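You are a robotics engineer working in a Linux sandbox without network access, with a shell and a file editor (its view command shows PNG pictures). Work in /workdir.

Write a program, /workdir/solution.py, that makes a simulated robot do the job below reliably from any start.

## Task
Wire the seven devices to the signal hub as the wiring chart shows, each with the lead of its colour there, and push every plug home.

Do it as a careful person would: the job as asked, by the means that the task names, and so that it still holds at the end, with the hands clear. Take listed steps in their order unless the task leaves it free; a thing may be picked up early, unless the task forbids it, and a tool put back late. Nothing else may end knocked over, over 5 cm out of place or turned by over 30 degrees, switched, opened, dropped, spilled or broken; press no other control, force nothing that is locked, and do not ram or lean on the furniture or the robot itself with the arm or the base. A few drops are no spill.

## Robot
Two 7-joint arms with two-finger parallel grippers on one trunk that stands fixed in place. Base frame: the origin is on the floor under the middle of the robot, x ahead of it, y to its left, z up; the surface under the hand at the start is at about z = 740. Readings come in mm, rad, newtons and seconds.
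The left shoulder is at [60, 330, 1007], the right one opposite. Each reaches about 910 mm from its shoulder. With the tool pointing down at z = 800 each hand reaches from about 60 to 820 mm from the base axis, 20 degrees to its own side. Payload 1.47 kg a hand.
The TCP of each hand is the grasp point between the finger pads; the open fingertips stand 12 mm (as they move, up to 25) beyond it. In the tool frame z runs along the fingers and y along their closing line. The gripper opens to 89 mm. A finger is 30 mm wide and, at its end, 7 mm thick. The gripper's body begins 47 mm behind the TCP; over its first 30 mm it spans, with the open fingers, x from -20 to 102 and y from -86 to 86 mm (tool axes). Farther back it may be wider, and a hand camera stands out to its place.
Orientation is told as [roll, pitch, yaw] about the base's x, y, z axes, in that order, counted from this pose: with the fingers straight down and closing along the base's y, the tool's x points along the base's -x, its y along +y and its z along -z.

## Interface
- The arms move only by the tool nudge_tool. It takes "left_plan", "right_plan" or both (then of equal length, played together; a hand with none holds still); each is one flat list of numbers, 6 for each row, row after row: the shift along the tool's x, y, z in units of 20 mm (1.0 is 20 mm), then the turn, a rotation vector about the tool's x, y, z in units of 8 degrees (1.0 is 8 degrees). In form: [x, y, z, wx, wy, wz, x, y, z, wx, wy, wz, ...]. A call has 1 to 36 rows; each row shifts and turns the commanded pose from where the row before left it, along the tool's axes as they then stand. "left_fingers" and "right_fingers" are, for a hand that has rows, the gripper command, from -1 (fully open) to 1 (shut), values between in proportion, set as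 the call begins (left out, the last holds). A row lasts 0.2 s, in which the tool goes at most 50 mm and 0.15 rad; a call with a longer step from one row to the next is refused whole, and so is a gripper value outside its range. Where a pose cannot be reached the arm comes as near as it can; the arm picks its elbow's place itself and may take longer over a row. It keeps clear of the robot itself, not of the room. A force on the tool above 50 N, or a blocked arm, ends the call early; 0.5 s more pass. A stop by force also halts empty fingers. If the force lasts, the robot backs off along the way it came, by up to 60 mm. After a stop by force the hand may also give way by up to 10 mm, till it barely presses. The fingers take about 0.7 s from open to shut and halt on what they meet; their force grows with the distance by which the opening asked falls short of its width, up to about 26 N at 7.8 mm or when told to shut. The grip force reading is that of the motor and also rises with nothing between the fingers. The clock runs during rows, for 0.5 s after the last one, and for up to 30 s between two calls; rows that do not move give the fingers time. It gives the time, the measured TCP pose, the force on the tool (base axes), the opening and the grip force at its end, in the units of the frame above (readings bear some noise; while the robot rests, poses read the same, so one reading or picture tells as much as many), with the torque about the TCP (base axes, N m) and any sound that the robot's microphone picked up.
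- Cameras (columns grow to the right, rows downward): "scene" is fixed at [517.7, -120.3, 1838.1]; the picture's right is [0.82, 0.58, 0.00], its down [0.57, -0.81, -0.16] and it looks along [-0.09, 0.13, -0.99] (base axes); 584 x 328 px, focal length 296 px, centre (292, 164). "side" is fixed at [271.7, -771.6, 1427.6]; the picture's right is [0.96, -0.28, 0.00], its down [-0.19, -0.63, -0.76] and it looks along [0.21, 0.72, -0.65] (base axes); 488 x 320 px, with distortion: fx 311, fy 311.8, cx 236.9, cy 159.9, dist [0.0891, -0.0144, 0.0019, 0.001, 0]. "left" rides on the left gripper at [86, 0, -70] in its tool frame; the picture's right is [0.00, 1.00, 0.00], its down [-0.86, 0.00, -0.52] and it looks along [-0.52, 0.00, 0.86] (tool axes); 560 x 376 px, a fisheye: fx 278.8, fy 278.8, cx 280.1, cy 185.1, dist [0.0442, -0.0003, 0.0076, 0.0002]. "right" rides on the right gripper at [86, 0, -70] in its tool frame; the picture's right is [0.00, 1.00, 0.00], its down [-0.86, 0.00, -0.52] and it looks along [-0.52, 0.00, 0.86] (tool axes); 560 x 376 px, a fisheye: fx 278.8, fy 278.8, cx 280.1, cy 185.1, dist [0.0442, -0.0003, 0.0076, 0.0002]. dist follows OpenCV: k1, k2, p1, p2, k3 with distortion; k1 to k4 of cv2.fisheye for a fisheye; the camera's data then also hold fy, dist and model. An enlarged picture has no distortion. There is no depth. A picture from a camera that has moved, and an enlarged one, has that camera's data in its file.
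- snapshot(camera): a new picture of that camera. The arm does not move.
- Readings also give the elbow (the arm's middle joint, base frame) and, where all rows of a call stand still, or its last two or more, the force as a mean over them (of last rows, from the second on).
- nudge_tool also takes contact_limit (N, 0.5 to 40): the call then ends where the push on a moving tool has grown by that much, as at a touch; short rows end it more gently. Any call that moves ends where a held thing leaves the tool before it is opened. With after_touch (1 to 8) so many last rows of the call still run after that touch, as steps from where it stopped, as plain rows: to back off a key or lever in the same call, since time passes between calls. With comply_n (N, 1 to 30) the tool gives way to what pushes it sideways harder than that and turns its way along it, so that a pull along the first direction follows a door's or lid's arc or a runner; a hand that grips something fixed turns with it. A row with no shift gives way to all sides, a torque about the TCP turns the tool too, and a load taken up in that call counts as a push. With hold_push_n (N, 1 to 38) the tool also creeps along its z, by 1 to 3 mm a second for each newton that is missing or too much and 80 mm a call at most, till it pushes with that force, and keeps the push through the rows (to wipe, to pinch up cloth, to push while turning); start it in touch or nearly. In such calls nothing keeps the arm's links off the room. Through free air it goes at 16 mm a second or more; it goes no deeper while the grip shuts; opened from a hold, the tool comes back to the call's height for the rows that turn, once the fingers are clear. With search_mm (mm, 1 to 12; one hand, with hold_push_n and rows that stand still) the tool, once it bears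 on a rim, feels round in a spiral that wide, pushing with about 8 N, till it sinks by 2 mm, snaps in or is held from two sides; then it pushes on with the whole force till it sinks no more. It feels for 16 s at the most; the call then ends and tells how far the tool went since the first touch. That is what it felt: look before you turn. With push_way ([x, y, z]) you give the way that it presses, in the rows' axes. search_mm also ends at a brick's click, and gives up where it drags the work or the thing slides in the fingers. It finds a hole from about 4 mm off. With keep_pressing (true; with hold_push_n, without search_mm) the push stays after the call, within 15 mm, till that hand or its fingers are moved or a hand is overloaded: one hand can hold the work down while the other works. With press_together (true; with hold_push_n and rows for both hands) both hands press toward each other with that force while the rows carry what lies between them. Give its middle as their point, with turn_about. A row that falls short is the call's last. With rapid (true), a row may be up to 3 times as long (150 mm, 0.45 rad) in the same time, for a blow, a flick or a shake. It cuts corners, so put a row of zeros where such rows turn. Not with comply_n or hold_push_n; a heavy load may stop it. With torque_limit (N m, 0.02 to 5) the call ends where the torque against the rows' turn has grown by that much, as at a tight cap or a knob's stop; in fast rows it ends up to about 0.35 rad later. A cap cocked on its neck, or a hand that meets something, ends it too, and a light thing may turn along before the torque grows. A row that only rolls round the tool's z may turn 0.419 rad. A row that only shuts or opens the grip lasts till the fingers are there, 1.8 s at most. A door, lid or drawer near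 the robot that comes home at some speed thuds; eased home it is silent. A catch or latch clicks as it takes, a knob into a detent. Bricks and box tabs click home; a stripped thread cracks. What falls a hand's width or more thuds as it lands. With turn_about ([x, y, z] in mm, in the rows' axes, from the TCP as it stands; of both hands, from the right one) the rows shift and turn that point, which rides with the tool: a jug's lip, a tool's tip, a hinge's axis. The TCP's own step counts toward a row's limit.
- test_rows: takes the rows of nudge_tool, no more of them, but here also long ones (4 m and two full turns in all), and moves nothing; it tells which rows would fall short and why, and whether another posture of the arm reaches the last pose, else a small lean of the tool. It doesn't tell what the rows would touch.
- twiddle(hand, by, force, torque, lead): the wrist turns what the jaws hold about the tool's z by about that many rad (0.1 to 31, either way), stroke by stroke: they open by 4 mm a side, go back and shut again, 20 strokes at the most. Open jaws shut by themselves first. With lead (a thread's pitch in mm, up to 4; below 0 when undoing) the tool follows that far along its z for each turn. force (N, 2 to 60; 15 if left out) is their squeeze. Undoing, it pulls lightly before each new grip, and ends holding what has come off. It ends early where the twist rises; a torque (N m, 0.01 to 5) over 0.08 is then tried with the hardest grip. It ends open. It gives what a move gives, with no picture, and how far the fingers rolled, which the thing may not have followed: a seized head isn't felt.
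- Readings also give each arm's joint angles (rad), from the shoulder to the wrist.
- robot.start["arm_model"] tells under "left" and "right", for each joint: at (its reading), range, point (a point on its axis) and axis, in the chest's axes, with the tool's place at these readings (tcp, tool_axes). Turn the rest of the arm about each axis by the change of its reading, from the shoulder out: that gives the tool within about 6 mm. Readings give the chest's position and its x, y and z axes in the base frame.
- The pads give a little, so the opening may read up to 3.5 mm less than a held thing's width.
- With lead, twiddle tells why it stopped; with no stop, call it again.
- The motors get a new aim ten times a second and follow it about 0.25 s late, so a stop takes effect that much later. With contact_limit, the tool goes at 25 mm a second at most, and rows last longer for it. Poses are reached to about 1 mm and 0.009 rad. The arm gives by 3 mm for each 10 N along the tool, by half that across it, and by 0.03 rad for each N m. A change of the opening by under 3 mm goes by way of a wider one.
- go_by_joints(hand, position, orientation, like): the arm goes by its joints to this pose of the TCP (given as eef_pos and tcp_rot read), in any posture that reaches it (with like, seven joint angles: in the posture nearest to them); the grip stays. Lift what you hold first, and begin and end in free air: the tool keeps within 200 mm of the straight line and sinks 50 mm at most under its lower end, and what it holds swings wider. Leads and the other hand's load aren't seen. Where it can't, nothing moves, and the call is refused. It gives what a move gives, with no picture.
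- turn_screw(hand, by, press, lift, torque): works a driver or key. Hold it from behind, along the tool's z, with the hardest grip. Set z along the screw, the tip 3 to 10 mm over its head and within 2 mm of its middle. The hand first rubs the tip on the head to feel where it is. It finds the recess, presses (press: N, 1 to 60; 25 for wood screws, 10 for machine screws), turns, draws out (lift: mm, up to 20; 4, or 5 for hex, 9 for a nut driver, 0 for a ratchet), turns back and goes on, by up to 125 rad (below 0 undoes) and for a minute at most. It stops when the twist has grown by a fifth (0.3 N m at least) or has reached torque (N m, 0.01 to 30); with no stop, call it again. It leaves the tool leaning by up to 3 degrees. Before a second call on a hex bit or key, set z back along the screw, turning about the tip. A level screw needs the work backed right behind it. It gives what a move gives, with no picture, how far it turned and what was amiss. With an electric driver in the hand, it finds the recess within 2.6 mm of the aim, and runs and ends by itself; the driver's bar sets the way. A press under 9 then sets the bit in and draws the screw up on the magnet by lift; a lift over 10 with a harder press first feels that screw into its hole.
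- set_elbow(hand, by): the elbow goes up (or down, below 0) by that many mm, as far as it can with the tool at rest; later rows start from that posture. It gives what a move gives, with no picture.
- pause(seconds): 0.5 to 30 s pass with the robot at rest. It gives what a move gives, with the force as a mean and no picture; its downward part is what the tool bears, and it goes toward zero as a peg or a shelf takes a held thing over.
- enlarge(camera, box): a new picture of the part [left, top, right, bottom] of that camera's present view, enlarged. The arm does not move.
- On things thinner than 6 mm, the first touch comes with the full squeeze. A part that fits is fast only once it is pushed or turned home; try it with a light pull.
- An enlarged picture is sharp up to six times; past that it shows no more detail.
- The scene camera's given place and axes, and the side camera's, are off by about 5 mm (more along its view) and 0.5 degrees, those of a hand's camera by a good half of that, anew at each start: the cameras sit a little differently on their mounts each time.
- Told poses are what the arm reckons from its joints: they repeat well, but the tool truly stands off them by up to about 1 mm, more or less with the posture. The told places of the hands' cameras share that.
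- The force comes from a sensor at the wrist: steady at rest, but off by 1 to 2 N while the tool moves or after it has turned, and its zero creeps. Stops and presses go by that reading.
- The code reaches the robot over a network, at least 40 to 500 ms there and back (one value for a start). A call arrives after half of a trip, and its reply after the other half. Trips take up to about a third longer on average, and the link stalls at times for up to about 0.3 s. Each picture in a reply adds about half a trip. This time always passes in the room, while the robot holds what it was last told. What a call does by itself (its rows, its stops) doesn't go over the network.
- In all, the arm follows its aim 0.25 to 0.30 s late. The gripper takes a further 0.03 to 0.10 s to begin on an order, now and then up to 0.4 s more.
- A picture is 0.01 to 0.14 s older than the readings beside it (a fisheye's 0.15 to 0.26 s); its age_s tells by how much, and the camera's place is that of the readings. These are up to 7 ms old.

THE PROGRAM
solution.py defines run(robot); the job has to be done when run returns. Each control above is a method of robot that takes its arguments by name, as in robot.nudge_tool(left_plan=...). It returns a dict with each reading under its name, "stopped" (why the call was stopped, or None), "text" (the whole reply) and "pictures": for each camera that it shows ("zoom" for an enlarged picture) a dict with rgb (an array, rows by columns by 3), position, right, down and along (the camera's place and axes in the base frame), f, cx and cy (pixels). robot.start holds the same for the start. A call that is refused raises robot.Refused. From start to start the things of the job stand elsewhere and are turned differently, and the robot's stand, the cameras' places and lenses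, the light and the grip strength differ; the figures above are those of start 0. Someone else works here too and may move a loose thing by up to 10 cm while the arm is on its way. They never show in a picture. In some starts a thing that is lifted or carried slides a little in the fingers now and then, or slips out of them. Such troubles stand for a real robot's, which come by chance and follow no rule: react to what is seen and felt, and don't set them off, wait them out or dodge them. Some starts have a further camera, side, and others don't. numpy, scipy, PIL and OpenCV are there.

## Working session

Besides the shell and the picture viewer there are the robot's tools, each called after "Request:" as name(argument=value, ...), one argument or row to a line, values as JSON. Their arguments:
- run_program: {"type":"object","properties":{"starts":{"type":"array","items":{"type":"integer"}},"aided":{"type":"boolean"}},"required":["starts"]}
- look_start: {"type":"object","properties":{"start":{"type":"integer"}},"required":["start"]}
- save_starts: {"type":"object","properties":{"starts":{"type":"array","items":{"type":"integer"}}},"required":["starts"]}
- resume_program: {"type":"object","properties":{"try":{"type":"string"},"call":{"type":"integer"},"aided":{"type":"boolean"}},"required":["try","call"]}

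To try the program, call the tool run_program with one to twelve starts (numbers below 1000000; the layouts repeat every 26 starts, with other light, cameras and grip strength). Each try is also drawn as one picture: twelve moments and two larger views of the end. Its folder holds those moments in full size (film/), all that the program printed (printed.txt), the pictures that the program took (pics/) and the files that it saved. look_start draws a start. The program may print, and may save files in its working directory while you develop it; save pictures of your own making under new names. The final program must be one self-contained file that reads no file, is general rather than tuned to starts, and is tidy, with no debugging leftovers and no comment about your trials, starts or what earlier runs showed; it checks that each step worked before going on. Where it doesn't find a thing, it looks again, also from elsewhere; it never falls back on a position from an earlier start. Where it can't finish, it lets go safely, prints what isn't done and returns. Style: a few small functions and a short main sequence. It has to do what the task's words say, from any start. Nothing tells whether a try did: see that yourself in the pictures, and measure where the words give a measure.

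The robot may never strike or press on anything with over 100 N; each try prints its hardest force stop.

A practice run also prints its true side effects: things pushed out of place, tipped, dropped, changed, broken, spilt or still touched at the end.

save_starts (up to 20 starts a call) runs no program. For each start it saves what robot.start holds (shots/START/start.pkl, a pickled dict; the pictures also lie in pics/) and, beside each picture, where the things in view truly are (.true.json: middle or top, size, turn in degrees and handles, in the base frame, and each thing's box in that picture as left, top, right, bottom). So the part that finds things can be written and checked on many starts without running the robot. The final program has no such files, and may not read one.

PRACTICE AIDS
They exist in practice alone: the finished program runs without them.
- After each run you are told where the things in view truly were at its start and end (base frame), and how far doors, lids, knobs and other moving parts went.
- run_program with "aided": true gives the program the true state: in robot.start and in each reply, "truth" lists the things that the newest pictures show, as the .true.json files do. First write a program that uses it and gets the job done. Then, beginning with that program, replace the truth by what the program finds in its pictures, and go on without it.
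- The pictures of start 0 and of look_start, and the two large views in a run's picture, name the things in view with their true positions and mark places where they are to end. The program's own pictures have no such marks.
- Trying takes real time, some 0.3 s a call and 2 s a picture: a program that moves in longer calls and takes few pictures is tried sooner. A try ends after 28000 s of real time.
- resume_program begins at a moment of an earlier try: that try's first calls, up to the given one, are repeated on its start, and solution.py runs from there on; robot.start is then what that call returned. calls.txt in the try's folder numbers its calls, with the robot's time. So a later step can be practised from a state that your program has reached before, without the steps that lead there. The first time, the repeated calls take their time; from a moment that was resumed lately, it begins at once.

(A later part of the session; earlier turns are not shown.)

```bash
cd /workdir && ls && wc -l src/*.py dev/log.py && cat build.sh && cat lg.sh
```

```text
base.py
build.sh
cal.py
cal2.py
delta.npy
dev
fits.py
homes.py
labs.py
lg.sh
maps.py
margins.py
mont.py
old
pics
pics.py
pushes.py
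runs
shots
solution.py
src
start0
sv.py
t1.py
t10.py
t11.py
t12.py
t13.py
t14.py
t2.py
t3.py
t4.py
t5.py
t6.py
t7.py
t8.py
t9.py
truth.py
util.py
view
  214 src/a_core.py
   91 src/b_row.py
   86 src/c_chart.py
  110 src/d_leads.py
   67 src/e_fit.py
  295 src/f_work.py
   31 src/g_main.py
   75 dev/log.py
  969 total
#!/bin/bash
# ./build.sh            -> dev build with logging;  ./build.sh final -> clean;  ./build.sh dev/x.py -> dev build with that run()
cd /workdir
cat src/[a-g]_*.py > solution.py
if [ "$1" != final ]; then cat dev/log.py $1 >> solution.py; fi
python3 -c "exec(open('solution.py').read().replace('open(\"log.txt\", \"a\")','None'))"
#!/bin/bash
grep -E "^(STEP|PICK|GOT|UNPLUG|DOWN|IN |close|hover|aim|home|HOME|LAND|TROUBLE|NOTE)|heard: (pop|thud)|left the|File|Error" runs/$1/log.txt | sed -E 's/^ +#([0-9]+) .*(heard: [a-z, ]*).*/#\1 \2/; s/  +/ /g; s/\[ /[/g; s/\. / /g; s/\.\]/]/g; s/ \]/]/g; s/PICK_PLUG //' | cut -c1-${2:-150} | tr '\n' '|' | sed 's/|STEP/\n/g; s/ call /#/g'; echo
```

```bash
cd /workdir && cat src/a_core.py src/b_row.py
```

```text
"""Wires seven devices to the signal hub as the wiring chart shows."""
import re
from contextlib import suppress
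from dataclasses import dataclass
from itertools import permutations, product
from math import prod

import cv2
import numpy as np
from scipy.optimize import linear_sum_assignment
from scipy.spatial.transform import Rotation

# Lengths are in mm and angles in rad; places are in the base frame unless said otherwise.
X, Y, Z = np.eye(3)
TABLE = 740.0
SOCKET_HEIGHT = 33.0
FINGER_TIP = 25.6          # nearly shut fingertips beyond the TCP
FULL_OPENING = 88.9
SHOULDER = np.array([60.0, 330.0, 1007.0])
FLANGE, ARM_LENGTH = 247.0, 625.0
TILT = 0.17                # the hand leans back from the devices by this much
CAMERA_MOUNT = dict(position=np.array([86.3, 0, -70.0]), right=Y,
                    down=np.array([-0.856, 0, -0.517]), along=np.array([-0.517, 0, 0.856]))


class Trouble(Exception):
    """A step did not work."""


# ---------------------------------------------------------------- geometry and pictures

def tool_axes(yaw=0.0, tilt=TILT, roll=0.0):
    return Rotation.from_euler("xyz", [roll, -tilt, yaw]).as_matrix() @ np.diag([-1.0, 1.0, -1.0])


def pose_axes(yaw, pitch):
    """A thing's forward, left and up."""
    return Rotation.from_euler("yz", np.stack([-np.asarray(pitch), yaw], -1)).as_matrix()


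def heading(yaw):
    return np.array([np.cos(yaw), np.sin(yaw), 0.0])


def wrap(angle):
    return (angle + np.pi) % (2 * np.pi) - np.pi


def project(camera, points):
    d = np.asarray(points, float) - camera["position"]
    scale = camera["f"] / np.maximum(d @ camera["along"], 1e-3)
    return np.stack([scale * (d @ camera["right"]) + camera["cx"], scale * (d @ camera["down"]) + camera["cy"]], -1)


def sample(image, pixels, outside=None):
    """The image's values at (..., n, 2) pixel places."""
    flat = np.asarray(pixels, np.float32).reshape(-1, pixels.shape[-2], 2)
    border = cv2.BORDER_REPLICATE if outside is None else cv2.BORDER_CONSTANT
    values = cv2.remap(image, flat[..., 0], flat[..., 1], cv2.INTER_LINEAR, borderMode=border,
                       borderValue=(outside or 0,) * 4)
    return values.reshape(pixels.shape[:-1] + image.shape[2:])


def grid(origin, down, right, shape):
    return origin + np.arange(shape[0])[:, None, None] * down + np.arange(shape[1])[None, :, None] * right


def blur(image, sigma):
    return cv2.GaussianBlur(image.astype(np.float32), (0, 0), sigma)


def edge_steps(camera, image, edges, poses, width):
    """How the image changes across a thing's edges (point, way across) at each of its poses (x, y, z, yaw, pitch)."""
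    points, normals = np.hsplit(np.array(edges, float), 2)
    turns = pose_axes(poses[:, 3], poses[:, 4]).swapaxes(1, 2)
    outer, inner = (sample(image, project(camera, poses[:, None, :3] + (points + offset * normals) @ turns))
                    for offset in (width, -width))
    return outer - inner


def maximise(score, start, spread, rounds=10, tries=300):
    """Cross-entropy search; score rates a whole array of guesses at once."""
    rng = np.random.default_rng(0)
    mean, cov = np.asarray(start, float), np.diag(np.square(spread))
    for _ in range(rounds):
        guesses = rng.multivariate_normal(mean, cov, tries)
        best = guesses[np.argsort(-score(guesses))[:tries // 10]]
        mean, cov = best.mean(0), 1.2 * np.cov(best.T) + 0.1 * cov
    return mean, float(score(mean[None])[0])


# ---------------------------------------------------------------- the hands

def plan_rows(position, axes, waypoints, step):
    """Rows of nudge_tool that lead through (position, axes) waypoints."""
    rows = []
    for goal, goal_axes in waypoints:
        turn = Rotation.from_matrix(axes.T @ goal_axes).as_rotvec()
        count = int(np.ceil(max(np.linalg.norm(goal - position) / step, np.linalg.norm(turn) / 0.14, 1e-6)))
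        for _ in range(count):
            rows.append(np.r_[axes.T @ (goal - position) / 20, turn / np.radians(8)] / count)
            axes = axes @ Rotation.from_rotvec(turn / count).as_matrix()
        position = goal
    return rows


def finger_command(opening):
    return float(np.clip(1 - 2 * opening / FULL_OPENING, -1, 1))


class Hand:
    def __init__(self, robot, name):
        self.robot, self.name = robot, name
        self.side = 1 if name == "left" else -1
        self.camera_error = np.zeros(3)
        self.other = None
        self.snaps = 0
        self.lens = robot.start["pictures"][name]
        self.read(robot.start)

    def read(self, reply):
        roll, pitch, yaw = reply[self.name + "_tcp_rot"]
        self.position = np.array(reply[self.name + "_eef_pos"], float)
        self.axes = tool_axes(yaw, -pitch, roll)
        self.opening = reply[self.name + "_opening"]
        self.snaps += bool(re.search(r"heard:.*\bsnap", reply["text"]))

    def reaches(self, position, axes, margin=0):
        wrist = position - FLANGE * axes[:, 2] - SHOULDER * [1, self.side, 1]
        along = wrist @ axes[:, 2]
        return np.hypot(along, np.linalg.norm(wrist - along * axes[:, 2]) - 76) < ARM_LENGTH - margin

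    def nearest_yaw(self, position, yaw):
        """The yaw nearest to the given one that the wrist can take there."""
        inward = np.arctan2(SHOULDER[1] - self.side * position[1], position[0] - SHOULDER[0]) + 0.58
        return self.side * np.clip(wrap(self.side * yaw - 1) + 1, -inward, 2.6)

    def move(self, *waypoints, **options):
        """Goes through the waypoints; tells why it stopped early, else None."""
        return move_hands({self: waypoints}, **options)

    def shift(self, by, **options):
        return self.move((self.position + by, self.axes), **options)

    def travel(self, *waypoints, **options):
        """A move through free air that has to arrive."""
        self.check_arrival(waypoints[-1], self.move(*waypoints, **options))

    def approach(self, pose):
        """Goes to a pose while the other hand makes way."""
        parked = np.array([400, 450 * self.other.side, 1100]), tool_axes(0, 0)
        self.check_arrival(pose, move_hands({self: [pose], self.other: [parked]}, rest=2))

    def check_arrival(self, pose, stopped):
        turn = Rotation.from_matrix(self.axes.T @ pose[1]).magnitude()
        if stopped or np.linalg.norm(self.position - pose[0]) > 10 or turn > 0.1:
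            raise Trouble(f"the {self.name} hand did not arrive ({stopped or 'out of reach'})")

    def look(self, point, radius):
        """An enlarged picture of the surroundings of a point, with the camera's true place."""
        ray = self.axes.T @ (point - self.position) - CAMERA_MOUNT["position"]
        across = np.array([ray @ CAMERA_MOUNT["right"], ray @ CAMERA_MOUNT["down"]])
        angle = np.arctan2(np.linalg.norm(across), ray @ CAMERA_MOUNT["along"])
        size = np.array(self.lens["rgb"].shape[1::-1])
        half = min(self.lens["f"] * np.arctan(radius / np.linalg.norm(ray)), size[1] / 2)
        centre = [self.lens["cx"], self.lens["cy"]] + self.lens["f"] * angle * across / (np.linalg.norm(across) + 1e-9)
        centre = np.clip(centre, half, size - half)
        box = [int(round(v)) for v in np.r_[centre - half, centre + half]]
        picture = self.robot.enlarge(camera=self.name, box=box)["pictures"]["zoom"]
        return {**picture, "position": picture["position"] + self.axes @ self.camera_error}


def move_hands(ways, opening=None, step=45, rest=0, **options):
    """Moves one or both hands through their waypoints, then rests for some rows."""
    plans = {hand: plan_rows(hand.position, hand.axes, way, step) for hand, way in ways.items()}
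    count = max(1, max(len(rows) for rows in plans.values()) + rest)
    for first in range(0, count, 36):
        arguments = dict(options)
        for hand, rows in plans.items():
            rows = (rows + [np.zeros(6)] * count)[first:min(first + 36, count)]
            arguments[hand.name + "_plan"] = np.concatenate(rows).tolist()
            if opening is not None:
                arguments[hand.name + "_fingers"] = finger_command(opening)
        try:
            reply = hand.robot.nudge_tool(**arguments)
        except hand.robot.Refused as refusal:
            raise Trouble(f"a move was refused ({refusal})") from refusal
        for hand in plans:
            hand.read(reply)
        if reply["stopped"]:
            break
    return reply["stopped"]


def find_camera_error(picture):
    """How far the camera sits off its told place (tool axes), from the outline of the fingers 60 mm apart."""
    camera = {**picture, **CAMERA_MOUNT}
    image = np.log(blur(picture["rgb"].max(2), 0.8) + 8)
    edges = []
    for s in (-1, 1):
        edges += [(15, s * y, 19.5, 0, 0, 1) for y in np.linspace(32.8, 36.2, 8)]
        edges += [(15, s * 36.75, z, 0, s, 0) for z in np.linspace(4.5, 18.5, 12)]
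        edges += [(x, s * 30.2, 21.4, 0, -s, 0) for x in np.linspace(-11, 11, 10)]
        edges += [(-16.3, s * 30.2, z, 0, -s, 0) for z in np.linspace(5.5, 14.5, 6)]
    points, normals = np.hsplit(np.array(edges), 2)

    def contrast(errors):
        def seen(offset):
            return sample(image, project(camera, points + offset * normals - errors[:, None]))
        return np.mean([np.tanh(seen(k) - seen(-k)).mean(1) for k in (0.25, 0.7, 1.5, 3)], 0)

    return maximise(contrast, [0, 0, 0], [3, 3, 3])


# ---------------------------------------------------------------- the row of sockets

@dataclass
class Socket:
    centre: np.ndarray
    label: np.ndarray
    lead: str = None
    seated: bool = False
    repairs: int = 0


def is_mat(rgb):
    r, g, b = np.moveaxis(rgb.astype(np.float32), -1, 0)
    green = (g > 1.2 * r + 4) & (g > b)
    return green & (g - r > 0.25 * np.median(np.r_[g[green], 100]))


def find_front(pictures):
    """The x at which the mat ends at the feet of hub and devices, and the y of the middle of their row."""
    points = grid(np.array([450, 650, TABLE]), X, -2 * Y, (400, 650))
    mat = seen = 0
    for picture in pictures:
        pixels = project(picture, points)
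        inside = sample(np.ones(picture["rgb"].shape[:2], np.float32), pixels, 0) > 0.99
        mat, seen = mat + (is_mat(sample(picture["rgb"], pixels)) & inside), seen + inside
    mat = (mat > 0).astype(np.float32)
    drop = cv2.filter2D(mat, -1, np.r_[np.ones(12), -np.ones(12)][:, None] / 12) * (seen > 0)
    row = int(np.argmax(drop.sum(1)))
    feet = np.flatnonzero(drop[max(row - 8, 0):row + 8].max(0) > 0.8)
    if len(feet) < 100:
        raise Trouble("the hub and the devices are not in view")
    return points[row, 0, 0], points[0, np.percentile(feet, [3, 97]).astype(int), 1].mean()


def ring_contrast(camera, centres):
    """How well a socket's dark hole and metal ring fit the picture at each of the given centres."""
    image = np.log(blur(camera["rgb"].mean(2), 0.7) + 10)
    turn = np.linspace(0, 2 * np.pi, 32, endpoint=False)
    spokes = np.cos(turn)[:, None] * Y + np.sin(turn)[:, None] * Z

    def seen(radius):
        return sample(image, project(camera, centres[:, None] + radius * spokes))

    hole = np.tanh(2 * (seen(5.3) - seen(3.5)))
    ring = np.tanh(3 * np.abs(2 * seen(8.4) - seen(7.0) - seen(9.8)) - 3 * np.abs(seen(7.0) - seen(9.8)))
    return hole.mean(1) + ring.mean(1)


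def find_sockets(pictures, front):
    """The sockets in the pictures from left to right, each with the label over it."""
    found = []
    for picture in pictures:
        corner = np.array([front, picture["position"][1] + 165, TABLE + SOCKET_HEIGHT + 6])
        centres = grid(corner, -0.5 * Z, -0.5 * Y, (25, 660))
        score = ring_contrast(picture, centres.reshape(-1, 3)).reshape(centres.shape[:2]).astype(np.float32)
        peaks = (score == cv2.dilate(score, np.ones((49, 81)))) & (score > 0.6)
        for centre in centres[peaks]:
            label = grid(centre + 29 * Z + 23 * Y, -0.25 * Z, -0.25 * Y, (52, 184))
            aside = abs(centre[1] - picture["position"][1])
            found.append((aside, Socket(centre, sample(picture["rgb"], project(picture, label)).mean(2))))
    sockets = []
    for _, socket in sorted(found, key=lambda entry: entry[0]):
        if all(abs(socket.centre[1] - other.centre[1]) > 20 for other in sockets):
            sockets.append(socket)
    return sorted(sockets, key=lambda socket: -socket.centre[1])


def calibrate_cameras(hands, place):
    move_hands({hand: [(place * [1, hand.side, 1], tool_axes(0, 0))] for hand in hands}, opening=60, rest=2)
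    for hand in hands:
        picture = hand.robot.enlarge(camera=hand.name, box=[160, 136, 400, 376])["pictures"]["zoom"]
        hand.camera_error, _ = find_camera_error(picture)


def survey_row(hands, aside):
    """The sockets from left to right, seen from places that are shifted aside by the given length."""
    move_hands({hand: [(np.array([420, 210 * hand.side + aside, 1020]), tool_axes(0, 0.35))] for hand in hands},
               opening=0, rest=1)
    front, middle = find_front([hand.look(np.array([650, hand.position[1], TABLE]), 1000) for hand in hands])
    calibrate_cameras(hands, np.array([front - 230, 250 + aside, 850]))
    pictures = []
    for places in ((290, -95), (95, -290)):
        move_hands({hand: [(np.array([front - 95, middle + aside + y, 888]), tool_axes(0, 0.55))]
                    for hand, y in zip(hands, places)}, opening=0, rest=2)
        pictures += [hand.look(np.array([front, hand.position[1], 780]), 170) for hand in hands]
    sockets = find_sockets(pictures, front)
    if not sockets:
        raise Trouble("no socket is in view")
    x, _, z = np.mean([picture["position"] for picture in pictures], 0)
    height = np.median([socket.centre[2] for socket in sockets])
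    return find_sockets(pictures, x + (front - x) * (z - TABLE - SOCKET_HEIGHT) / (z - height))
```

```bash
cd /workdir && cat src/c_chart.py src/d_leads.py src/e_fit.py
```

```text
# ---------------------------------------------------------------- the wiring chart

ROW_HEIGHTS = 33.3 * np.arange(3, -4, -1)      # on the board, from its middle row
NAME_MIDDLE, PORT_MIDDLE = 147.5, -154.5       # on the board, to the left of its middle
INKS = dict(red=(0.9, 0.2, 0.2), orange=(1, 0.55, 0.2), yellow=(1, 0.85, 0.2), blue=(0.25, 0.4, 0.85),
            black=(0.25, 0.25, 0.25), grey=(0.68, 0.68, 0.7), white=(1, 1, 1))


def find_chart(picture, pose):
    """The board's pose near the given one, from the edges of its colour bars and dark port boxes."""
    edges = []
    for row, s in product(ROW_HEIGHTS, (-1, 1)):
        edges += [(0, y, row + 13 * s, 0, 0, s) for y in (-135, -142, -168, -175)]
        edges += [(0, y, row + 7 * s, 0, 0, s) for y in (100, 50, -60, -120)]
        edges += [(0, y, row + z * s, 0, way, 0) for y, z, way in ((-180, 2, -1), (-180, 8, -1), (-129, 10, 1), (106, 3, 1))]
    image = np.log(blur(picture["rgb"].min(2), 0.7) + 15)

    def contrast(poses, widths):
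        return np.mean([np.tanh(2 * edge_steps(picture, image, edges, poses, width)).mean(1) for width in widths], 0)

    rough, _ = maximise(lambda poses: contrast(poses, [3.5]), pose, [25, 90, 4, 0.12, 0.02], tries=5000)
    pose, fit = maximise(lambda poses: contrast(poses, [0.7, 1.5]), rough, [4, 3, 2, 0.03, 0.02])
    if fit < 0.25:
        raise Trouble("the wiring chart is not in view")
    return pose


def lettering(image):
    """The dark letters in a grey picture, cut to their outline and scaled to one size, and how wide they are."""
    ink = (image < np.mean(np.percentile(image, [3, 90]))).astype(np.uint8)
    _, parts, stats, _ = cv2.connectedComponentsWithStats(ink)
    border = np.r_[parts[0], parts[-1], parts[:, 0], parts[:, -1]]
    large = stats[:, [cv2.CC_STAT_WIDTH, cv2.CC_STAT_HEIGHT]].min(1) > 0.2 * len(image)
    letters = (ink > 0) & ~np.isin(parts, border) & large[parts]
    left, top, width, height = cv2.boundingRect(letters.astype(np.uint8))
    if not width:
        raise Trouble("a label cannot be read")
    shape = blur(cv2.resize(letters[top:top + height, left:left + width].astype(np.float32), (64, 24)), 1.2).ravel()
    shape -= shape.mean()
    return shape / (np.linalg.norm(shape) + 1e-6), width / height


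def read_chart(hand, row_middle, aside):
    """The colours of the chart's rows, and pictures of their device names followed by their port numbers."""
    hand.approach((np.r_[row_middle[:2] + [-120, aside], 1113], tool_axes(0, 0.8)))
    pose = np.r_[row_middle + [180, 0, 119], 0, -0.52]
    for radius in (1000, 270):
        picture = hand.look(pose[:3], radius)
        pose = find_chart(picture, pose)
    _, left, up = pose_axes(*pose[3:]).T

    def cells(middle, width, height, lift=0):
        corners = pose[:3] + (middle + width / 2) * left + (ROW_HEIGHTS[:, None] + lift + height / 2) * up
        return np.array([sample(picture["rgb"], project(picture, grid(corner, -up / 4, -left / 4, (4 * height, 4 * width))))
                         for corner in corners])

    bars, paper = np.median(cells(65, 60, 6), (1, 2)), np.median(cells(65, 60, 4, lift=16.6), (1, 2))
    _, inks = linear_sum_assignment(np.linalg.norm((bars / paper)[:, None] - list(INKS.values()), axis=-1))
    return [list(INKS)[k] for k in inks], [*cells(NAME_MIDDLE, 80, 23).mean(-1), *-cells(PORT_MIDDLE, 30, 23).mean(-1)]


def assign_leads(sockets, colours, entries):
    """Gives each socket the lead of the chart's row that shows its label."""
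    labels = [lettering(socket.label) for socket in sockets]
    likeness = np.array([[shape @ other - 0.5 * abs(np.log(width / other_width)) for other, other_width in labels]
                         for shape, width in map(lettering, entries)])
    rows, matches = linear_sum_assignment(-likeness)
    if len(sockets) != len(entries) or likeness[rows, matches].min() < 0.4:
        raise Trouble("the chart's entries do not match the labels")
    for colour, match in zip(2 * colours, matches):
        sockets[match].lead = colour


def survey(hands):
    """The sockets with the lead that each is to get; looks again from elsewhere if something cannot be read."""
    for aside in (0, 25, -25, 45):
        try:
            sockets = survey_row(hands, aside)
            middle = np.mean([socket.centre for socket in sockets], 0)
            assign_leads(sockets, *read_chart(hands[int(middle[1] + 2 * aside < 0)], middle, 2 * aside))
            return sockets
        except Trouble as trouble:
            print("Looking again:", trouble)
    return []


# ---------------------------------------------------------------- the leads on the mat

LEADS = list(INKS)
MAT = len(LEADS)
PLUG_RADIUS = 7.5


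@dataclass
class Part:
    """A plug, or a stretch of cable, that lies on the mat."""
    lead: str
    centre: np.ndarray
    yaw: float
    score: float


def classify(rgb):
    """For each pixel the index of the lead whose colour it has, or MAT."""
    mat_brightness = float(np.median(np.r_[rgb[is_mat(rgb), 1], 100]))
    colours = blur(rgb, 0.6) / mat_brightness
    hue, saturation, value = np.moveaxis(cv2.cvtColor(colours, cv2.COLOR_RGB2HSV), -1, 0)
    r, g, b = np.moveaxis(colours, -1, 0)
    green = (g - r > 0.28 * np.minimum(g + 0.3, 1)) & (g + 0.05 > b)
    vivid = (saturation > 0.35) & (saturation * value > 0.25)
    by_hue = np.array([0, 1, 2, MAT, 3, 0])[np.digitize(hue, [13, 40, 100, 195, 290])]
    return np.select([green, vivid], [MAT, by_hue], 4 + np.digitize(value, [0.74, np.clip(225 / mat_brightness, 1, 1.42)]))


def plug_pattern(strips):
    """Weights of the lead's own colour and of bare mat around the middle of a plug's body, as seen from above."""
    own = (strips(-9, 9, 0, 6) + 0.3 * strips(-20, -12, 0, 3) + 0.3 * strips(-36, -22, 0, 2) - strips(-10, 12, 11, 15)
           - 0.5 * strips(-32, -19, 7, 11) - 0.3 * strips(14, 30, 0, 5) - 0.3 * strips(36, 44, 0, 6))
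    return own, -0.5 * strips(12, 20, 0, 5) - 0.2 * strips(22, 28, 0, 2.5)


def cable_pattern(strips):
    """The same for a stretch of cable with room for the fingers on both sides."""
    return 0.5 * strips(-20, 20, 0, 1.6), 0.6 * strips(-24, 24, 6, 24)


def distinct(candidates):
    """The best candidates that do not overlap, two of a colour at most."""
    parts = []
    for part in sorted(candidates, key=lambda part: -part.score):
        offsets = [(part.centre - other.centre) @ pose_axes(other.yaw, 0.0) for other in parts]
        if (all(abs(along) > 32 or abs(across) > 11 for along, across, _ in offsets)
                and sum(other.lead == part.lead for other in parts) < 2):
            parts.append(part)
    return parts


class ColourMap:
    """The mat from above, as some pictures show it: one layer for each lead's colour and one for the mat."""
    CELL = 1.5

    def __init__(self, pictures, corner, size):
        self.corner = np.array([*corner, TABLE + PLUG_RADIUS])
        self.points = grid(self.corner, -self.CELL * X, -self.CELL * Y, [int(side / self.CELL) for side in size])
        self.layers = np.zeros((MAT + 1, *self.points.shape[:2]), np.float32)
        nearest = np.full(self.points.shape[:2], np.inf)
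        for picture in pictures:
            labels, pixels = classify(picture["rgb"]), project(picture, self.points)
            layers = np.array([sample((labels == k).astype(np.float32), pixels, 0) for k in range(MAT + 1)])
            distance = np.where(layers.sum(0) > 0.99, np.linalg.norm(self.points - picture["position"], axis=-1), np.inf)
            self.layers = np.where(distance < nearest, layers, self.layers)
            nearest = np.minimum(nearest, distance)

    def at(self, image, points):
        return sample(image, (self.corner - points)[..., 1::-1] / self.CELL, 0)

    def on_mat(self):
        outline = cv2.findNonZero((blur(self.layers[MAT], 2) > 0.9).astype(np.uint8))
        inside = np.zeros(self.points.shape[:2], np.uint8)
        return (inside if outline is None else cv2.fillConvexPoly(inside, cv2.convexHull(outline), 1)) > 0

    def find(self, pattern, leads):
        """All places where one of the leads fits the pattern."""
        reach = 30
        yaws = np.radians(np.arange(-180, 180, 7.5))[:, None]
        back, right = np.mgrid[-reach:reach + 1, -reach:reach + 1].reshape(2, -1) * self.CELL
        along, across = -back * np.cos(yaws) - right * np.sin(yaws), abs(back * np.sin(yaws) - right * np.cos(yaws))

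        def strips(start, end, inner, outer):
            inside = (along >= start) & (along <= end) & (across >= inner) & (across <= outer)
            return (inside / inside.sum(1, keepdims=True)).astype(np.float32).T

        own, mat = pattern(strips)
        padded = np.pad(self.layers, ((0, 0), (reach, reach), (reach, reach)), mode="edge")
        windows = np.lib.stride_tricks.sliding_window_view(padded, (2 * reach + 1,) * 2, (1, 2))
        on_mat, parts = self.on_mat(), []
        for lead in leads:
            index = LEADS.index(lead)
            solid = blur(self.layers[index], 2.7 if pattern is plug_pattern else 0.7) > 0.6
            rows, columns = np.nonzero(solid & on_mat)
            scores = (windows[index, rows, columns].reshape(-1, back.size) @ own
                      + windows[MAT, rows, columns].reshape(-1, back.size) @ mat)
            parts += [Part(lead, self.points[rows[k], columns[k]], yaws[scores[k].argmax(), 0], scores[k].max())
                      for k in np.flatnonzero(scores.max(1, initial=0) > 0.95)]
        return parts

    def clutter(self, plug):
        """Grows with what lies on a plug's body, or beside it where the fingers go."""
        def share(layer, along, across):
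            a, s = np.meshgrid(np.linspace(*along, 20), np.outer([1, -1], np.linspace(*across, 8)))
            points = plug.centre + a[..., None] * heading(plug.yaw) + s[..., None] * heading(plug.yaw + np.pi / 2)
            return self.at(self.layers[layer], points).mean()

        return 6 * (1 - share(LEADS.index(plug.lead), (-9, 9), (0, 5))) + 4 * (1 - share(MAT, (-17, 15), (12, 24)))


# ---------------------------------------------------------------- a plug from close by

PLUG_TIP, PLUG_PIN = 30.4, 9.4                 # the tip from the middle of the body; the length that goes in
PLUG_IN_HAND = np.array([-1.3, 0.0, 22.4])     # that middle in the tool frame


def plug_edges():
    """Points on the edges of a plug seen from behind and above, and the way across each (forward, left, up)."""
    edges = []
    for s in (-1, 1):
        edges += [(a, 7.5 * s, 5, 0, s, 0) for a in np.linspace(-9, 10, 6)]
        edges += [(a, (7.07 + 0.17 * a) * s, 0, 0, s, 0) for a in np.linspace(-20, -16, 3)]
        edges += [(a, 4 * s, 1, 0, s, 0) for a in (28, 30)]
        edges += [(a, y * s, z, 0, 0, 1) for a in (-11, 11) for y, z in ((1, 7.5), (2.5, 7.5), (4, 7.5), (6.25, 6.25))]
        edges += [(-11, y * s, z, 0, s * ny, nz) for y, z, ny, nz in ((7.5, 0, 1, 0), (7.5, -3, 1, 0), (6.25, -6.25, 0.7, -0.7))]
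        for a, radius, turns in ((PLUG_TIP - PLUG_PIN, 7, (0.7, 0.9, 1.1, 1.3)), (PLUG_TIP, 4, (0.1, 0.3, 0.5, 0.7, 0.9, 1.1))):
            edges += [(a, s * radius * np.sin(t), radius * np.cos(t), 0, s * np.sin(t), np.cos(t)) for t in turns]
    return edges


def fit_plug(picture, pose, spread):
    """The pose (x, y, z, yaw, pitch) near the given one at which a plug's edges fit the picture, and how well."""
    image, edges = np.log(blur(picture["rgb"], 1.2) + 15), plug_edges()

    def contrast(poses, widths):
        steps = [np.tanh(3 * np.linalg.norm(edge_steps(picture, image, edges, poses, width), axis=-1)) for width in widths]
        return np.mean(steps, (0, 2)) - 0.004 * (((poses - pose) / spread) ** 2).sum(1)

    rough, _ = maximise(lambda poses: contrast(poses, (0.4, 1.2)), pose, spread, tries=1000, rounds=8)
    return maximise(lambda poses: contrast(poses, (0.2, 0.5)), rough, np.array(spread) / 4)


def look_closely(hand, part, pattern):
    """A close picture of a part, its colour map, and the part as found in it."""
    picture = hand.look(part.centre, 65)
    colours = ColourMap([picture], part.centre[:2] + 66, (132, 132))
    leads = LEADS if pattern is plug_pattern else [part.lead]
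    for seen in distinct([found for found in colours.find(pattern, leads) if np.linalg.norm(found.centre - part.centre) < 25]):
        if seen.lead == part.lead:
            return picture, colours, seen
    raise Trouble(f"the {part.lead} lead is not where it was seen")


def aim(hand, socket):
    """The hand's pose with the held plug level and its tip at the socket, and the camera's line of sight to that tip."""
    held = hand.position + hand.axes @ PLUG_IN_HAND
    picture = hand.look(held + 20 * X, 45)
    pose, _ = fit_plug(picture, np.r_[held, 0, 0], [3, 0.6, 1.5, 0.015, 0.12])
    mouth, _ = maximise(lambda centres: ring_contrast(picture, centres), socket.centre, [0.01, 2.5, 2.5])
    level = pose_axes(0.0, pose[4]).T
    tip = pose[:3] + pose_axes(*pose[3:]) @ (PLUG_TIP * X)
    sight = level @ (tip - picture["position"])
    return mouth + level @ (hand.position - tip), level @ hand.axes, sight / np.linalg.norm(sight)


def is_home(hand, socket):
    """Whether a picture shows a plug of the right colour pushed into the socket."""
    home = socket.centre - (PLUG_TIP - PLUG_PIN) * X
    picture = hand.look(home - 10 * X, 55)
    pose, fit = fit_plug(picture, np.r_[home, 0, 0], [3, 1.5, 0.5, 0.02, 0.02])
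    labels = classify(picture["rgb"])
    body, boot = (project(picture, grid(pose[:3] + corner, -X, -Y, (8, 5))) for corner in ([4, 2, 7.5], [-13, 2, 3]))
    own, bare = (sample((labels == label).astype(np.float32), pixels).mean()
                 for label, pixels in ((LEADS.index(socket.lead), body), (MAT, boot)))
    return fit > 0.35 and own > 0.4 and bare < 0.4 and pose[0] > home[0] - 4
```

```bash
cd /workdir && cat src/f_work.py src/g_main.py dev/log.py
```

```text
# ---------------------------------------------------------------- what a hand does with a lead

GRIP_OPENING = 26.0
PLUG_WIDTHS, CABLE_WIDTHS = (13.0, 18.5), (2.5, 7.5)
HANG_HEIGHT, HANG_TILT = 1320.0, 1.0           # held like this, a lead hangs clear of the mat


def holding_pose(centre, yaw=0.0):
    axes = tool_axes(yaw)
    return centre - axes @ PLUG_IN_HAND, axes


def seated_pose(socket):
    return holding_pose(socket.centre - (PLUG_TIP - PLUG_PIN) * X)


def hanging_pose(spot):
    return np.array([spot[0] + 60, spot[1], HANG_HEIGHT]), tool_axes(0, HANG_TILT)


def cable_pose(hand, stretch):
    yaw = hand.side * ((hand.side * stretch.yaw + 0.5) % np.pi - 0.5)
    return np.r_[stretch.centre[:2], TABLE + FINGER_TIP + 1], tool_axes(yaw, 0)


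def hover(hand, position, axes):
    hand.approach((position + 75 * Z + 15 * axes[:, 0], axes))


def check_grip(hand, widths=PLUG_WIDTHS):
    if not widths[0] < hand.opening < widths[1]:
        raise Trouble(f"the {hand.name} hand has no proper hold")


def grip(hand, position, axes, widths=PLUG_WIDTHS):
    """Feels its way down to a pose and shuts the fingers; grips higher if a cable has come between them too."""
    hand.travel((position + 26 * Z, axes), rest=1)
    hand.move((position, axes), step=3, contact_limit=4)
    if hand.position[2] > position[2] + 8:
        raise Trouble("the fingers find no room")
    hand.move(opening=0, rest=2)
    if hand.opening > widths[1]:
        hand.move(opening=GRIP_OPENING, rest=2)
        hand.shift(max(position[2] + 5 - hand.position[2], 1) * Z)
        hand.move(opening=0, rest=2)
    if not widths[0] < hand.opening < widths[1]:
        release(hand)
        raise Trouble("the fingers found nothing fit to hold")


def release(hand):
    hand.move(opening=GRIP_OPENING, rest=2)
    hand.shift(90 * Z - 15 * X, step=25)


def pick_plug(hand, plug):
    hover(hand, *holding_pose(plug.centre, hand.nearest_yaw(plug.centre, plug.yaw)))
    picture, colours, seen = look_closely(hand, plug, plug_pattern)
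    pose, _ = fit_plug(picture, np.r_[seen.centre, seen.yaw, 0], [4, 4, 0.7, 0.12, 0.05])
    seen.centre, seen.yaw = np.r_[pose[:2], TABLE + PLUG_RADIUS], pose[3]
    if colours.clutter(seen) > 2:
        raise Trouble(f"something lies on the {plug.lead} plug")
    grip(hand, *holding_pose(seen.centre, hand.nearest_yaw(seen.centre, seen.yaw)))


def pick_cable(hand, stretch):
    hover(hand, *cable_pose(hand, stretch))
    _, _, seen = look_closely(hand, stretch, cable_pattern)
    grip(hand, *cable_pose(hand, seen), CABLE_WIDTHS)


def unplug(hand, socket):
    hover(hand, *seated_pose(socket))
    socket.seated = False
    grip(hand, *seated_pose(socket))
    hand.shift(-35 * X, step=5)
    check_grip(hand)


def lift_clear(hand, front):
    """Lifts what the hand holds till the lead hangs free of all others."""
    x, y, _ = hand.position
    hand.travel((hand.position + 40 * Z, hand.axes),
                (np.array([min(x, front - 170), y, 1000]), tool_axes(0, 0.4)),
                (np.array([min(x, front - 200), y, HANG_HEIGHT]), tool_axes(0, HANG_TILT)), step=22)


def lay_free_end(hand, spot, toward):
    """Lowers a hanging lead so that its free plug comes to lie at the spot, pointing at the row."""
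    hand.travel(hanging_pose(spot), step=14, rest=3)
    aside = 30 * np.sign(toward - spot[1]) * Y
    hand.travel((np.r_[spot[:2], 1270] + 50 * X, tool_axes(0, HANG_TILT)),
                (np.r_[spot[:2], 1170] - 10 * X, tool_axes(0, 0.8)),
                (np.r_[spot[:2], 1000] - 40 * X + aside, tool_axes(0, 0.4)), step=20)


def put_down(hand, spot):
    position, axes = holding_pose(spot)
    hand.travel((position + 100 * Z, axes), (position + 22 * Z, axes), step=25)
    hand.move((position + Z, axes), step=3, contact_limit=3)
    release(hand)


def plug_in(hand, socket):
    """Feels along the line of sight till the tip meets the socket, then pushes till the plug snaps home."""
    position, axes = seated_pose(socket)
    hand.travel((position - 70 * X + 100 * Z, axes), step=25)
    for _ in range(2):
        hand.travel((position - 40 * X - 3 * Z, axes), step=25, rest=2)
        check_grip(hand)
        mouth, axes, sight = aim(hand, socket)
        hand.travel((mouth - 10 * sight, axes), step=10, rest=2)
        snaps = hand.snaps
        hand.move((mouth + 8 * sight, axes), step=1.6, contact_limit=3)
        hand.shift(22 * X, step=2.2, contact_limit=19)
        if hand.snaps == snaps and hand.opening > PLUG_WIDTHS[0]:
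            hand.move(rest=2, hold_push_n=17, search_mm=5, push_way=(hand.axes.T @ X).tolist())
        if hand.snaps > snaps or hand.opening < PLUG_WIDTHS[0]:
            socket.seated = True
            return release(hand)
        hand.shift(-20 * X, step=5)
        position = mouth + PLUG_PIN * X
    raise Trouble(f"the {socket.lead} plug does not go in")


# ---------------------------------------------------------------- what to do next

class Bench:
    def __init__(self, hands, sockets):
        self.hands, self.sockets = hands, sockets
        self.front, self.middle, _ = np.mean([sockets[0].centre, sockets[-1].centre], 0)
        self.map, self.plugs = None, []
        self.failures, self.setbacks = [], 0

    def ends(self, lead, seated=None):
        return [socket for socket in self.sockets if socket.lead == lead and seated in (None, socket.seated)]

    def hand_for(self, socket):
        return self.hands[int(socket.centre[1] < 0)]

    def look_at_mat(self):
        """Maps the mat and finds the loose plugs; after a setback it looks from another place."""
        aside = (0, 30, -30)[self.setbacks % 3]
        move_hands({hand: [(np.array([self.front - 200, self.middle + aside + 235 * hand.side, 1070]), tool_axes(0, 0))]
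                    for hand in self.hands}, opening=GRIP_OPENING, rest=1)
        views = [[hand.look(np.array([self.front - 185, hand.position[1] + y, TABLE]), 190) for y in (-140, 140)]
                 for hand in self.hands]
        area = (self.front - 12, self.middle + 600), (360, 1200)
        loose = [lead for lead in LEADS if self.ends(lead, False)]
        found = [plug for pictures in views for plug in ColourMap(pictures, *area).find(plug_pattern, loose)]
        self.plugs = distinct([plug for plug in found if plug.centre[0] < self.front - 22])
        self.map = ColourMap(sum(views, []), *area)

    def clear_spot(self, wish, needed, wanted=None):
        """A place near the wished one with few leads around it that is as needed and, if it can be, as wanted."""
        spots = grid(np.array([self.front - 130, self.middle + 480, TABLE + PLUG_RADIUS]), -15 * X, -10 * Y, (7, 97))
        cost = np.linalg.norm(spots[..., :2] - wish, axis=-1) / 2000 - self.map.at(blur(self.map.layers[MAT], 20), spots)
        spots = list(filter(needed, spots.reshape(-1, 3)[np.argsort(cost.ravel())]))
        if not spots:
            raise Trouble("there is no free place within reach")
        return next(filter(wanted or needed, spots), spots[0])

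    def has_failed(self, part):
        return any(lead == part.lead and np.linalg.norm(place - part.centre) < 15 for lead, place in self.failures)

    def grip_cost(self, hand, plug):
        """How awkward a plug is to pick up for this hand."""
        yaw = hand.nearest_yaw(plug.centre, plug.yaw)
        room = self.front - plug.centre[0]
        under_seated = any(socket.seated and room < 70 and abs(socket.centre[1] - plug.centre[1]) < 35
                           for socket in self.sockets)
        if (abs(wrap(yaw - plug.yaw)) > 0.25 or room < 20 + 70 * abs(np.sin(yaw)) + 130 * (abs(yaw) > 1.5)
                or under_seated or self.has_failed(plug) or not hand.reaches(*holding_pose(plug.centre, yaw))):
            return np.inf
        return self.map.clutter(plug) + 0.2 * abs(yaw)

    def burdens(self, leads):
        """For each lead, the least chance that wired leads bury the plugs of later ones if it is wired next."""
        def cover(lead, plug):
            first, second = (socket.centre[1] for socket in self.ends(lead))
            legs = abs(first - second) / 2 * np.interp(self.front - plug.centre[0], [60, 230], [1, 0])
            return np.exp(-((abs(plug.centre[1] - (first + second) / 2) - legs) / 45) ** 2)

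        covers = {lead: [{other: cover(other, plug) for other in leads} for plug in self.plugs if plug.lead == lead]
                  for lead in leads}

        def risk(order):
            return sum(prod(min(1, 0.2 + sum(by[other] for other in order[:k])) for by in covers[lead])
                       for k, lead in enumerate(order))

        return {lead: min(risk(order) for order in permutations(leads) if order[0] == lead) for lead in leads}

    def sockets_for(self, hand, lead):
        """The lead's free sockets within the hand's reach, the one in the hub first."""
        return sorted((socket for socket in self.ends(lead, False) if hand.reaches(*seated_pose(socket))),
                      key=lambda socket: abs(socket.centre[1] - self.middle))

    def wire_one_end(self):
        """Plugs in one more plug, or brings a lead to lie so that this can be done."""
        self.look_at_mat()
        loose = [lead for lead in LEADS if self.ends(lead, False)]
        leads = [lead for lead in loose if self.ends(lead, True)] or loose
        burdens = self.burdens(leads)
        choices = [(cost + 2 * burdens[plug.lead] + (not self.sockets_for(hand, plug.lead)) - hand.side * plug.centre[1] / 2000,
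                    hand, plug) for plug, hand in product(self.plugs, self.hands)
                   if plug.lead in leads and (cost := self.grip_cost(hand, plug)) < 2]
        if choices:
            _, hand, plug = min(choices, key=lambda choice: choice[0])
            self.pick(pick_plug, hand, plug)
            self.deliver(hand, plug.lead)
        elif seated := self.ends(leads[0], True):
            unplug(self.hand_for(seated[0]), seated[0])
            self.deliver(self.hand_for(seated[0]), leads[0])
        else:
            self.shake_out(leads)

    def pick(self, way, hand, part):
        self.failures.append((part.lead, part.centre))
        way(hand, part)
        self.failures = [failure for failure in self.failures if failure[0] != part.lead]

    def deliver(self, hand, lead):
        """Takes a held plug to a socket, or toward the other hand. A loose lead's other plug is laid ready first."""
        socket = next(iter(self.sockets_for(hand, lead)), None)
        later = next((end for end in self.ends(lead, False) if end is not socket), socket)
        takers = [taker for taker in self.hands if taker.reaches(*seated_pose(later))]

        def handy(spot):
            return any(taker.reaches(*holding_pose(spot), margin=35) for taker in takers)

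        if self.ends(lead, True):
            self.lift_a_little(hand)
        else:
            lift_clear(hand, self.front)
            spot = self.clear_spot([self.front - 180, later.centre[1]], lambda spot: (
                hand.reaches(*hanging_pose(spot)) and (not socket or 80 < abs(spot[1] - socket.centre[1]) < 230)), handy)
            lay_free_end(hand, spot, socket.centre[1] if socket else hand.side * 1000)
        if socket:
            plug_in(hand, socket)
        else:
            self.put_aside(hand, lead, handy)

    def lift_a_little(self, hand):
        hand.travel((hand.position + 40 * Z, hand.axes),
                    (np.r_[min(hand.position[0], self.front - 110), hand.position[1], 900], tool_axes()), step=25)

    def put_aside(self, hand, lead=None, wanted=None):
        tethers = [socket.centre[1] for socket in self.ends(lead, True)]
        put_down(hand, self.clear_spot(hand.position[:2], lambda spot: (
            hand.reaches(*holding_pose(spot)) and 30 < abs(spot[1] - hand.position[1]) < 200
            and all(abs(spot[1] - y) < 280 for y in tethers)), wanted))

    def shake_out(self, leads):
        """Draws a lead whose plugs cannot be gripped out by its cable and lays it down on top of the others."""
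        choices = [(-stretch.score + (stretch.centre[0] - hand.side * stretch.centre[1]) / 4000, hand, stretch)
                   for stretch, hand in product(self.map.find(cable_pattern, leads), self.hands)
                   if stretch.centre[0] < self.front - 110 and not self.has_failed(stretch)
                   and hand.reaches(*cable_pose(hand, stretch))]
        if not choices:
            self.failures = []
            raise Trouble("no loose lead can be picked up")
        _, hand, stretch = min(choices, key=lambda choice: choice[0])
        self.pick(pick_cable, hand, stretch)
        lift_clear(hand, self.front)
        wish = np.mean([socket.centre[1] for socket in self.ends(stretch.lead)])
        spot = self.clear_spot([self.front - 130, wish], lambda spot: hand.reaches(*hanging_pose(spot)))
        lay_free_end(hand, spot, hand.side * 1000)
        put_down(hand, np.array([self.front - 290, hand.position[1] + 30 * hand.side, spot[2]]))

    def let_go(self):
        """Lays down whatever a hand still holds and takes the hands off the mat."""
        for hand in self.hands:
            if CABLE_WIDTHS[0] < hand.opening < PLUG_WIDTHS[1]:
                with suppress(Trouble):
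                    self.lift_a_little(hand)
                    self.put_aside(hand)
            if hand.position[2] < 830:
                release(hand)

    def find_faulty(self):
        """Looks at every socket; returns one whose plug is not home, if there is any."""
        for places in ((290, -95), (95, -290)):
            move_hands({hand: [(np.array([self.front - 60, self.middle + y, 940]), tool_axes(0, 0.3))]
                        for hand, y in zip(self.hands, places)}, opening=GRIP_OPENING, rest=2)
            for socket, hand in product(self.sockets, self.hands):
                if abs(socket.centre[1] - hand.position[1]) < 105 and socket.repairs < 2 and not is_home(hand, socket):
                    return socket
        return None

    def repair(self, socket):
        socket.repairs += 1
        unplug(self.hand_for(socket), socket)
        self.let_go()


# ---------------------------------------------------------------- the job

MOST_STEPS = 45


def wire_all(bench):
    for _ in range(MOST_STEPS):
        try:
            if not all(socket.seated for socket in bench.sockets):
                bench.wire_one_end()
            elif faulty := bench.find_faulty():
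                bench.repair(faulty)
            else:
                return
        except Trouble as trouble:
            print("Trying again:", trouble)
            bench.setbacks += 1
            bench.let_go()


def run(robot):
    left, right = hands = Hand(robot, "left"), Hand(robot, "right")
    left.other, right.other = right, left
    sockets = survey(hands)
    if sockets:
        wire_all(Bench(hands, sockets))
    move_hands({hand: [(np.array([400, 300 * hand.side, 1080]), tool_axes(0, 0))] for hand in hands}, opening=FULL_OPENING)
    undone = sorted({socket.lead for socket in sockets if not socket.seated}) if sockets else LEADS
    print("Not wired: " + ", ".join(undone) if undone else "All seven leads are wired.")


# ---------------------------------------------------------------- dev hooks
import pickle, time, traceback
np.set_printoptions(suppress=True, linewidth=220, precision=1)
_LOG = open("log.txt", "a")
_R = [None]
def log(*a):
    print(*a, file=_LOG, flush=True)
def keep(name, thing):
    pickle.dump(thing, open(f"{name}{_R[0].n}.pkl", "wb"))
class Logged:
    def __init__(s, robot):
        s.robot = robot; s.start = dict(robot.start); lens = dict(f=278.8, cx=280.1, cy=185.1, rgb=np.zeros((376, 560, 3), np.uint8)); s.start["pictures"] = {"left": lens, "right": lens, **(robot.start.get("pictures") or {})}; s.Refused = robot.Refused; s.n = 0; s.last = robot.start; _R[0] = s
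    def __getattr__(s, name):
        def call(**k):
            r = getattr(s.robot, name)(**k); s.n += 1
            if name in ("enlarge", "snapshot"):
                log(f"   #{s.n} {name} {k}", [l for l in r["text"].split("\n") if "heard" in l] or "")
                return r
            s.last = r
            extra = [l for l in r["text"].split("\n") if not l.startswith(("left_", "right_", "chest", "t:", "left joints", "right joints", "stopped")) and l.strip()]
            opts = {a: (round(b, 2) if isinstance(b, float) else b) for a, b in k.items() if not a.endswith("_plan") and a != "push_way"}
            for h in ("left", "right"):
                if (h + "_plan" in k or k.get("hand") == h or name == "pause") and h + "_eef_pos" in r:
                    log(f"   #{s.n} t{r['t']:.0f} {h[0]} rows{len(k.get(h+'_plan', []))//6} {opts} at {r[h+'_eef_pos']} {r[h+'_tcp_rot']} F{r[h+'_ft_force']} op{r[h+'_opening']} J{np.round(r[h+'_joint angles'],2).tolist()} {r['stopped'] or ''} {extra or ''}")
            return r
        return call
def _hook(owner, name, before=None, after=None):
    f = owner[name] if isinstance(owner, dict) else getattr(owner, name)
    def g(*a, **k):
        if _R[0] is None: return f(*a, **k)
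        if before: before(*a, **k)
        r = f(*a, **k)
        if after: after(r, *a, **k)
        return r
    owner.__setitem__(name, g) if isinstance(owner, dict) else setattr(owner, name, g)
_G = globals(); _step = [0]
def _t(self, m): Exception.__init__(self, m); _R[0] and log("TROUBLE", m)
Trouble.__init__ = _t
def _state(b):
    log("STEP", _step[0], "call", _R[0].n); _step[0] += 1
    keep("state", ([(s.centre.tolist(), s.lead, s.seated) for s in b.sockets], [h.camera_error.tolist() for h in b.hands]))
_hook(Bench, "wire_one_end", _state); _hook(Bench, "find_faulty", _state)
def _map(r, b):
    log("PLUGS", [(p.lead[:3], p.centre[:2].round().tolist(), round(np.degrees(p.yaw)), round(float(p.score), 2), round(float(b.map.clutter(p)), 1)) for p in b.plugs])
    keep("map", (b.map.layers.argmax(0).astype(np.uint8), b.map.corner, [vars(p) for p in b.plugs]))
_hook(Bench, "look_at_mat", None, _map)
_hook(Bench, "burdens", None, lambda r, *a: len(r) > 1 and log("BURDENS", {k: round(float(v), 2) for k, v in r.items()}))
def _fit(r, picture, pose, spread):
    kind = {4: "hover", 0.6: "aim", 1.5: "home"}[spread[1]]
    log(kind, r[0][:3] - (pose[:3] if kind != "hover" else 0), np.degrees(r[0][3:]), round(r[1], 2)); keep(kind, (picture, r[0], pose))
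_hook(_G, "fit_plug", None, _fit)
_hook(_G, "look_closely", None, lambda r, h, p, pat: log("close", round(float(r[2].score), 2), round(float(r[1].clutter(r[2])), 1)))
for _n in ("pick_plug", "pick_cable"):
    _hook(_G, _n, lambda h, p, _n=_n: log(_n.upper(), h.name[0], p.lead, p.centre[:2].round(), round(np.degrees(p.yaw))), lambda r, h, p: log("GOT", h.opening))
_hook(_G, "unplug", lambda h, s: log("UNPLUG", h.name[0], s.lead, s.centre[1].round()))
_hook(_G, "lay_free_end", lambda h, spot, t: log("LAND", spot[:2].round()))
_hook(_G, "put_down", lambda h, spot: log("DOWN", spot[:2].round()))
_hook(_G, "plug_in", None, lambda r, h, s: log("IN", s.centre[1].round()))
_hook(_G, "is_home", None, lambda r, h, s: log("HOME", s.lead, bool(r)))
_hook(_G, "find_chart", None, lambda r, p, g: (log("CHART", r[:3], np.degrees(r[3:])), keep("chart", (p, r))))
_hook(_G, "assign_leads", lambda so, c, e: keep("labels", ([s.label for s in so], c, e)), lambda r, so, c, e: log("SOCKETS", [s.lead[:3] for s in so], np.array([s.centre for s in so]).T))
_run = run
def run(robot):
    try:
        _run(Logged(robot))
    except Exception:
        log(traceback.format_exc()); print(traceback.format_exc()[-600:])
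def resumed(robot, state):
    robot = Logged(robot)
    left, right = hands = Hand(robot, "left"), Hand(robot, "right")
    left.other, right.other = right, left
    for h, e in zip(hands, state[1]): h.camera_error = np.array(e)
    return hands, Bench(hands, [Socket(np.array(c), None, l, s) for c, l, s in state[0]])
```

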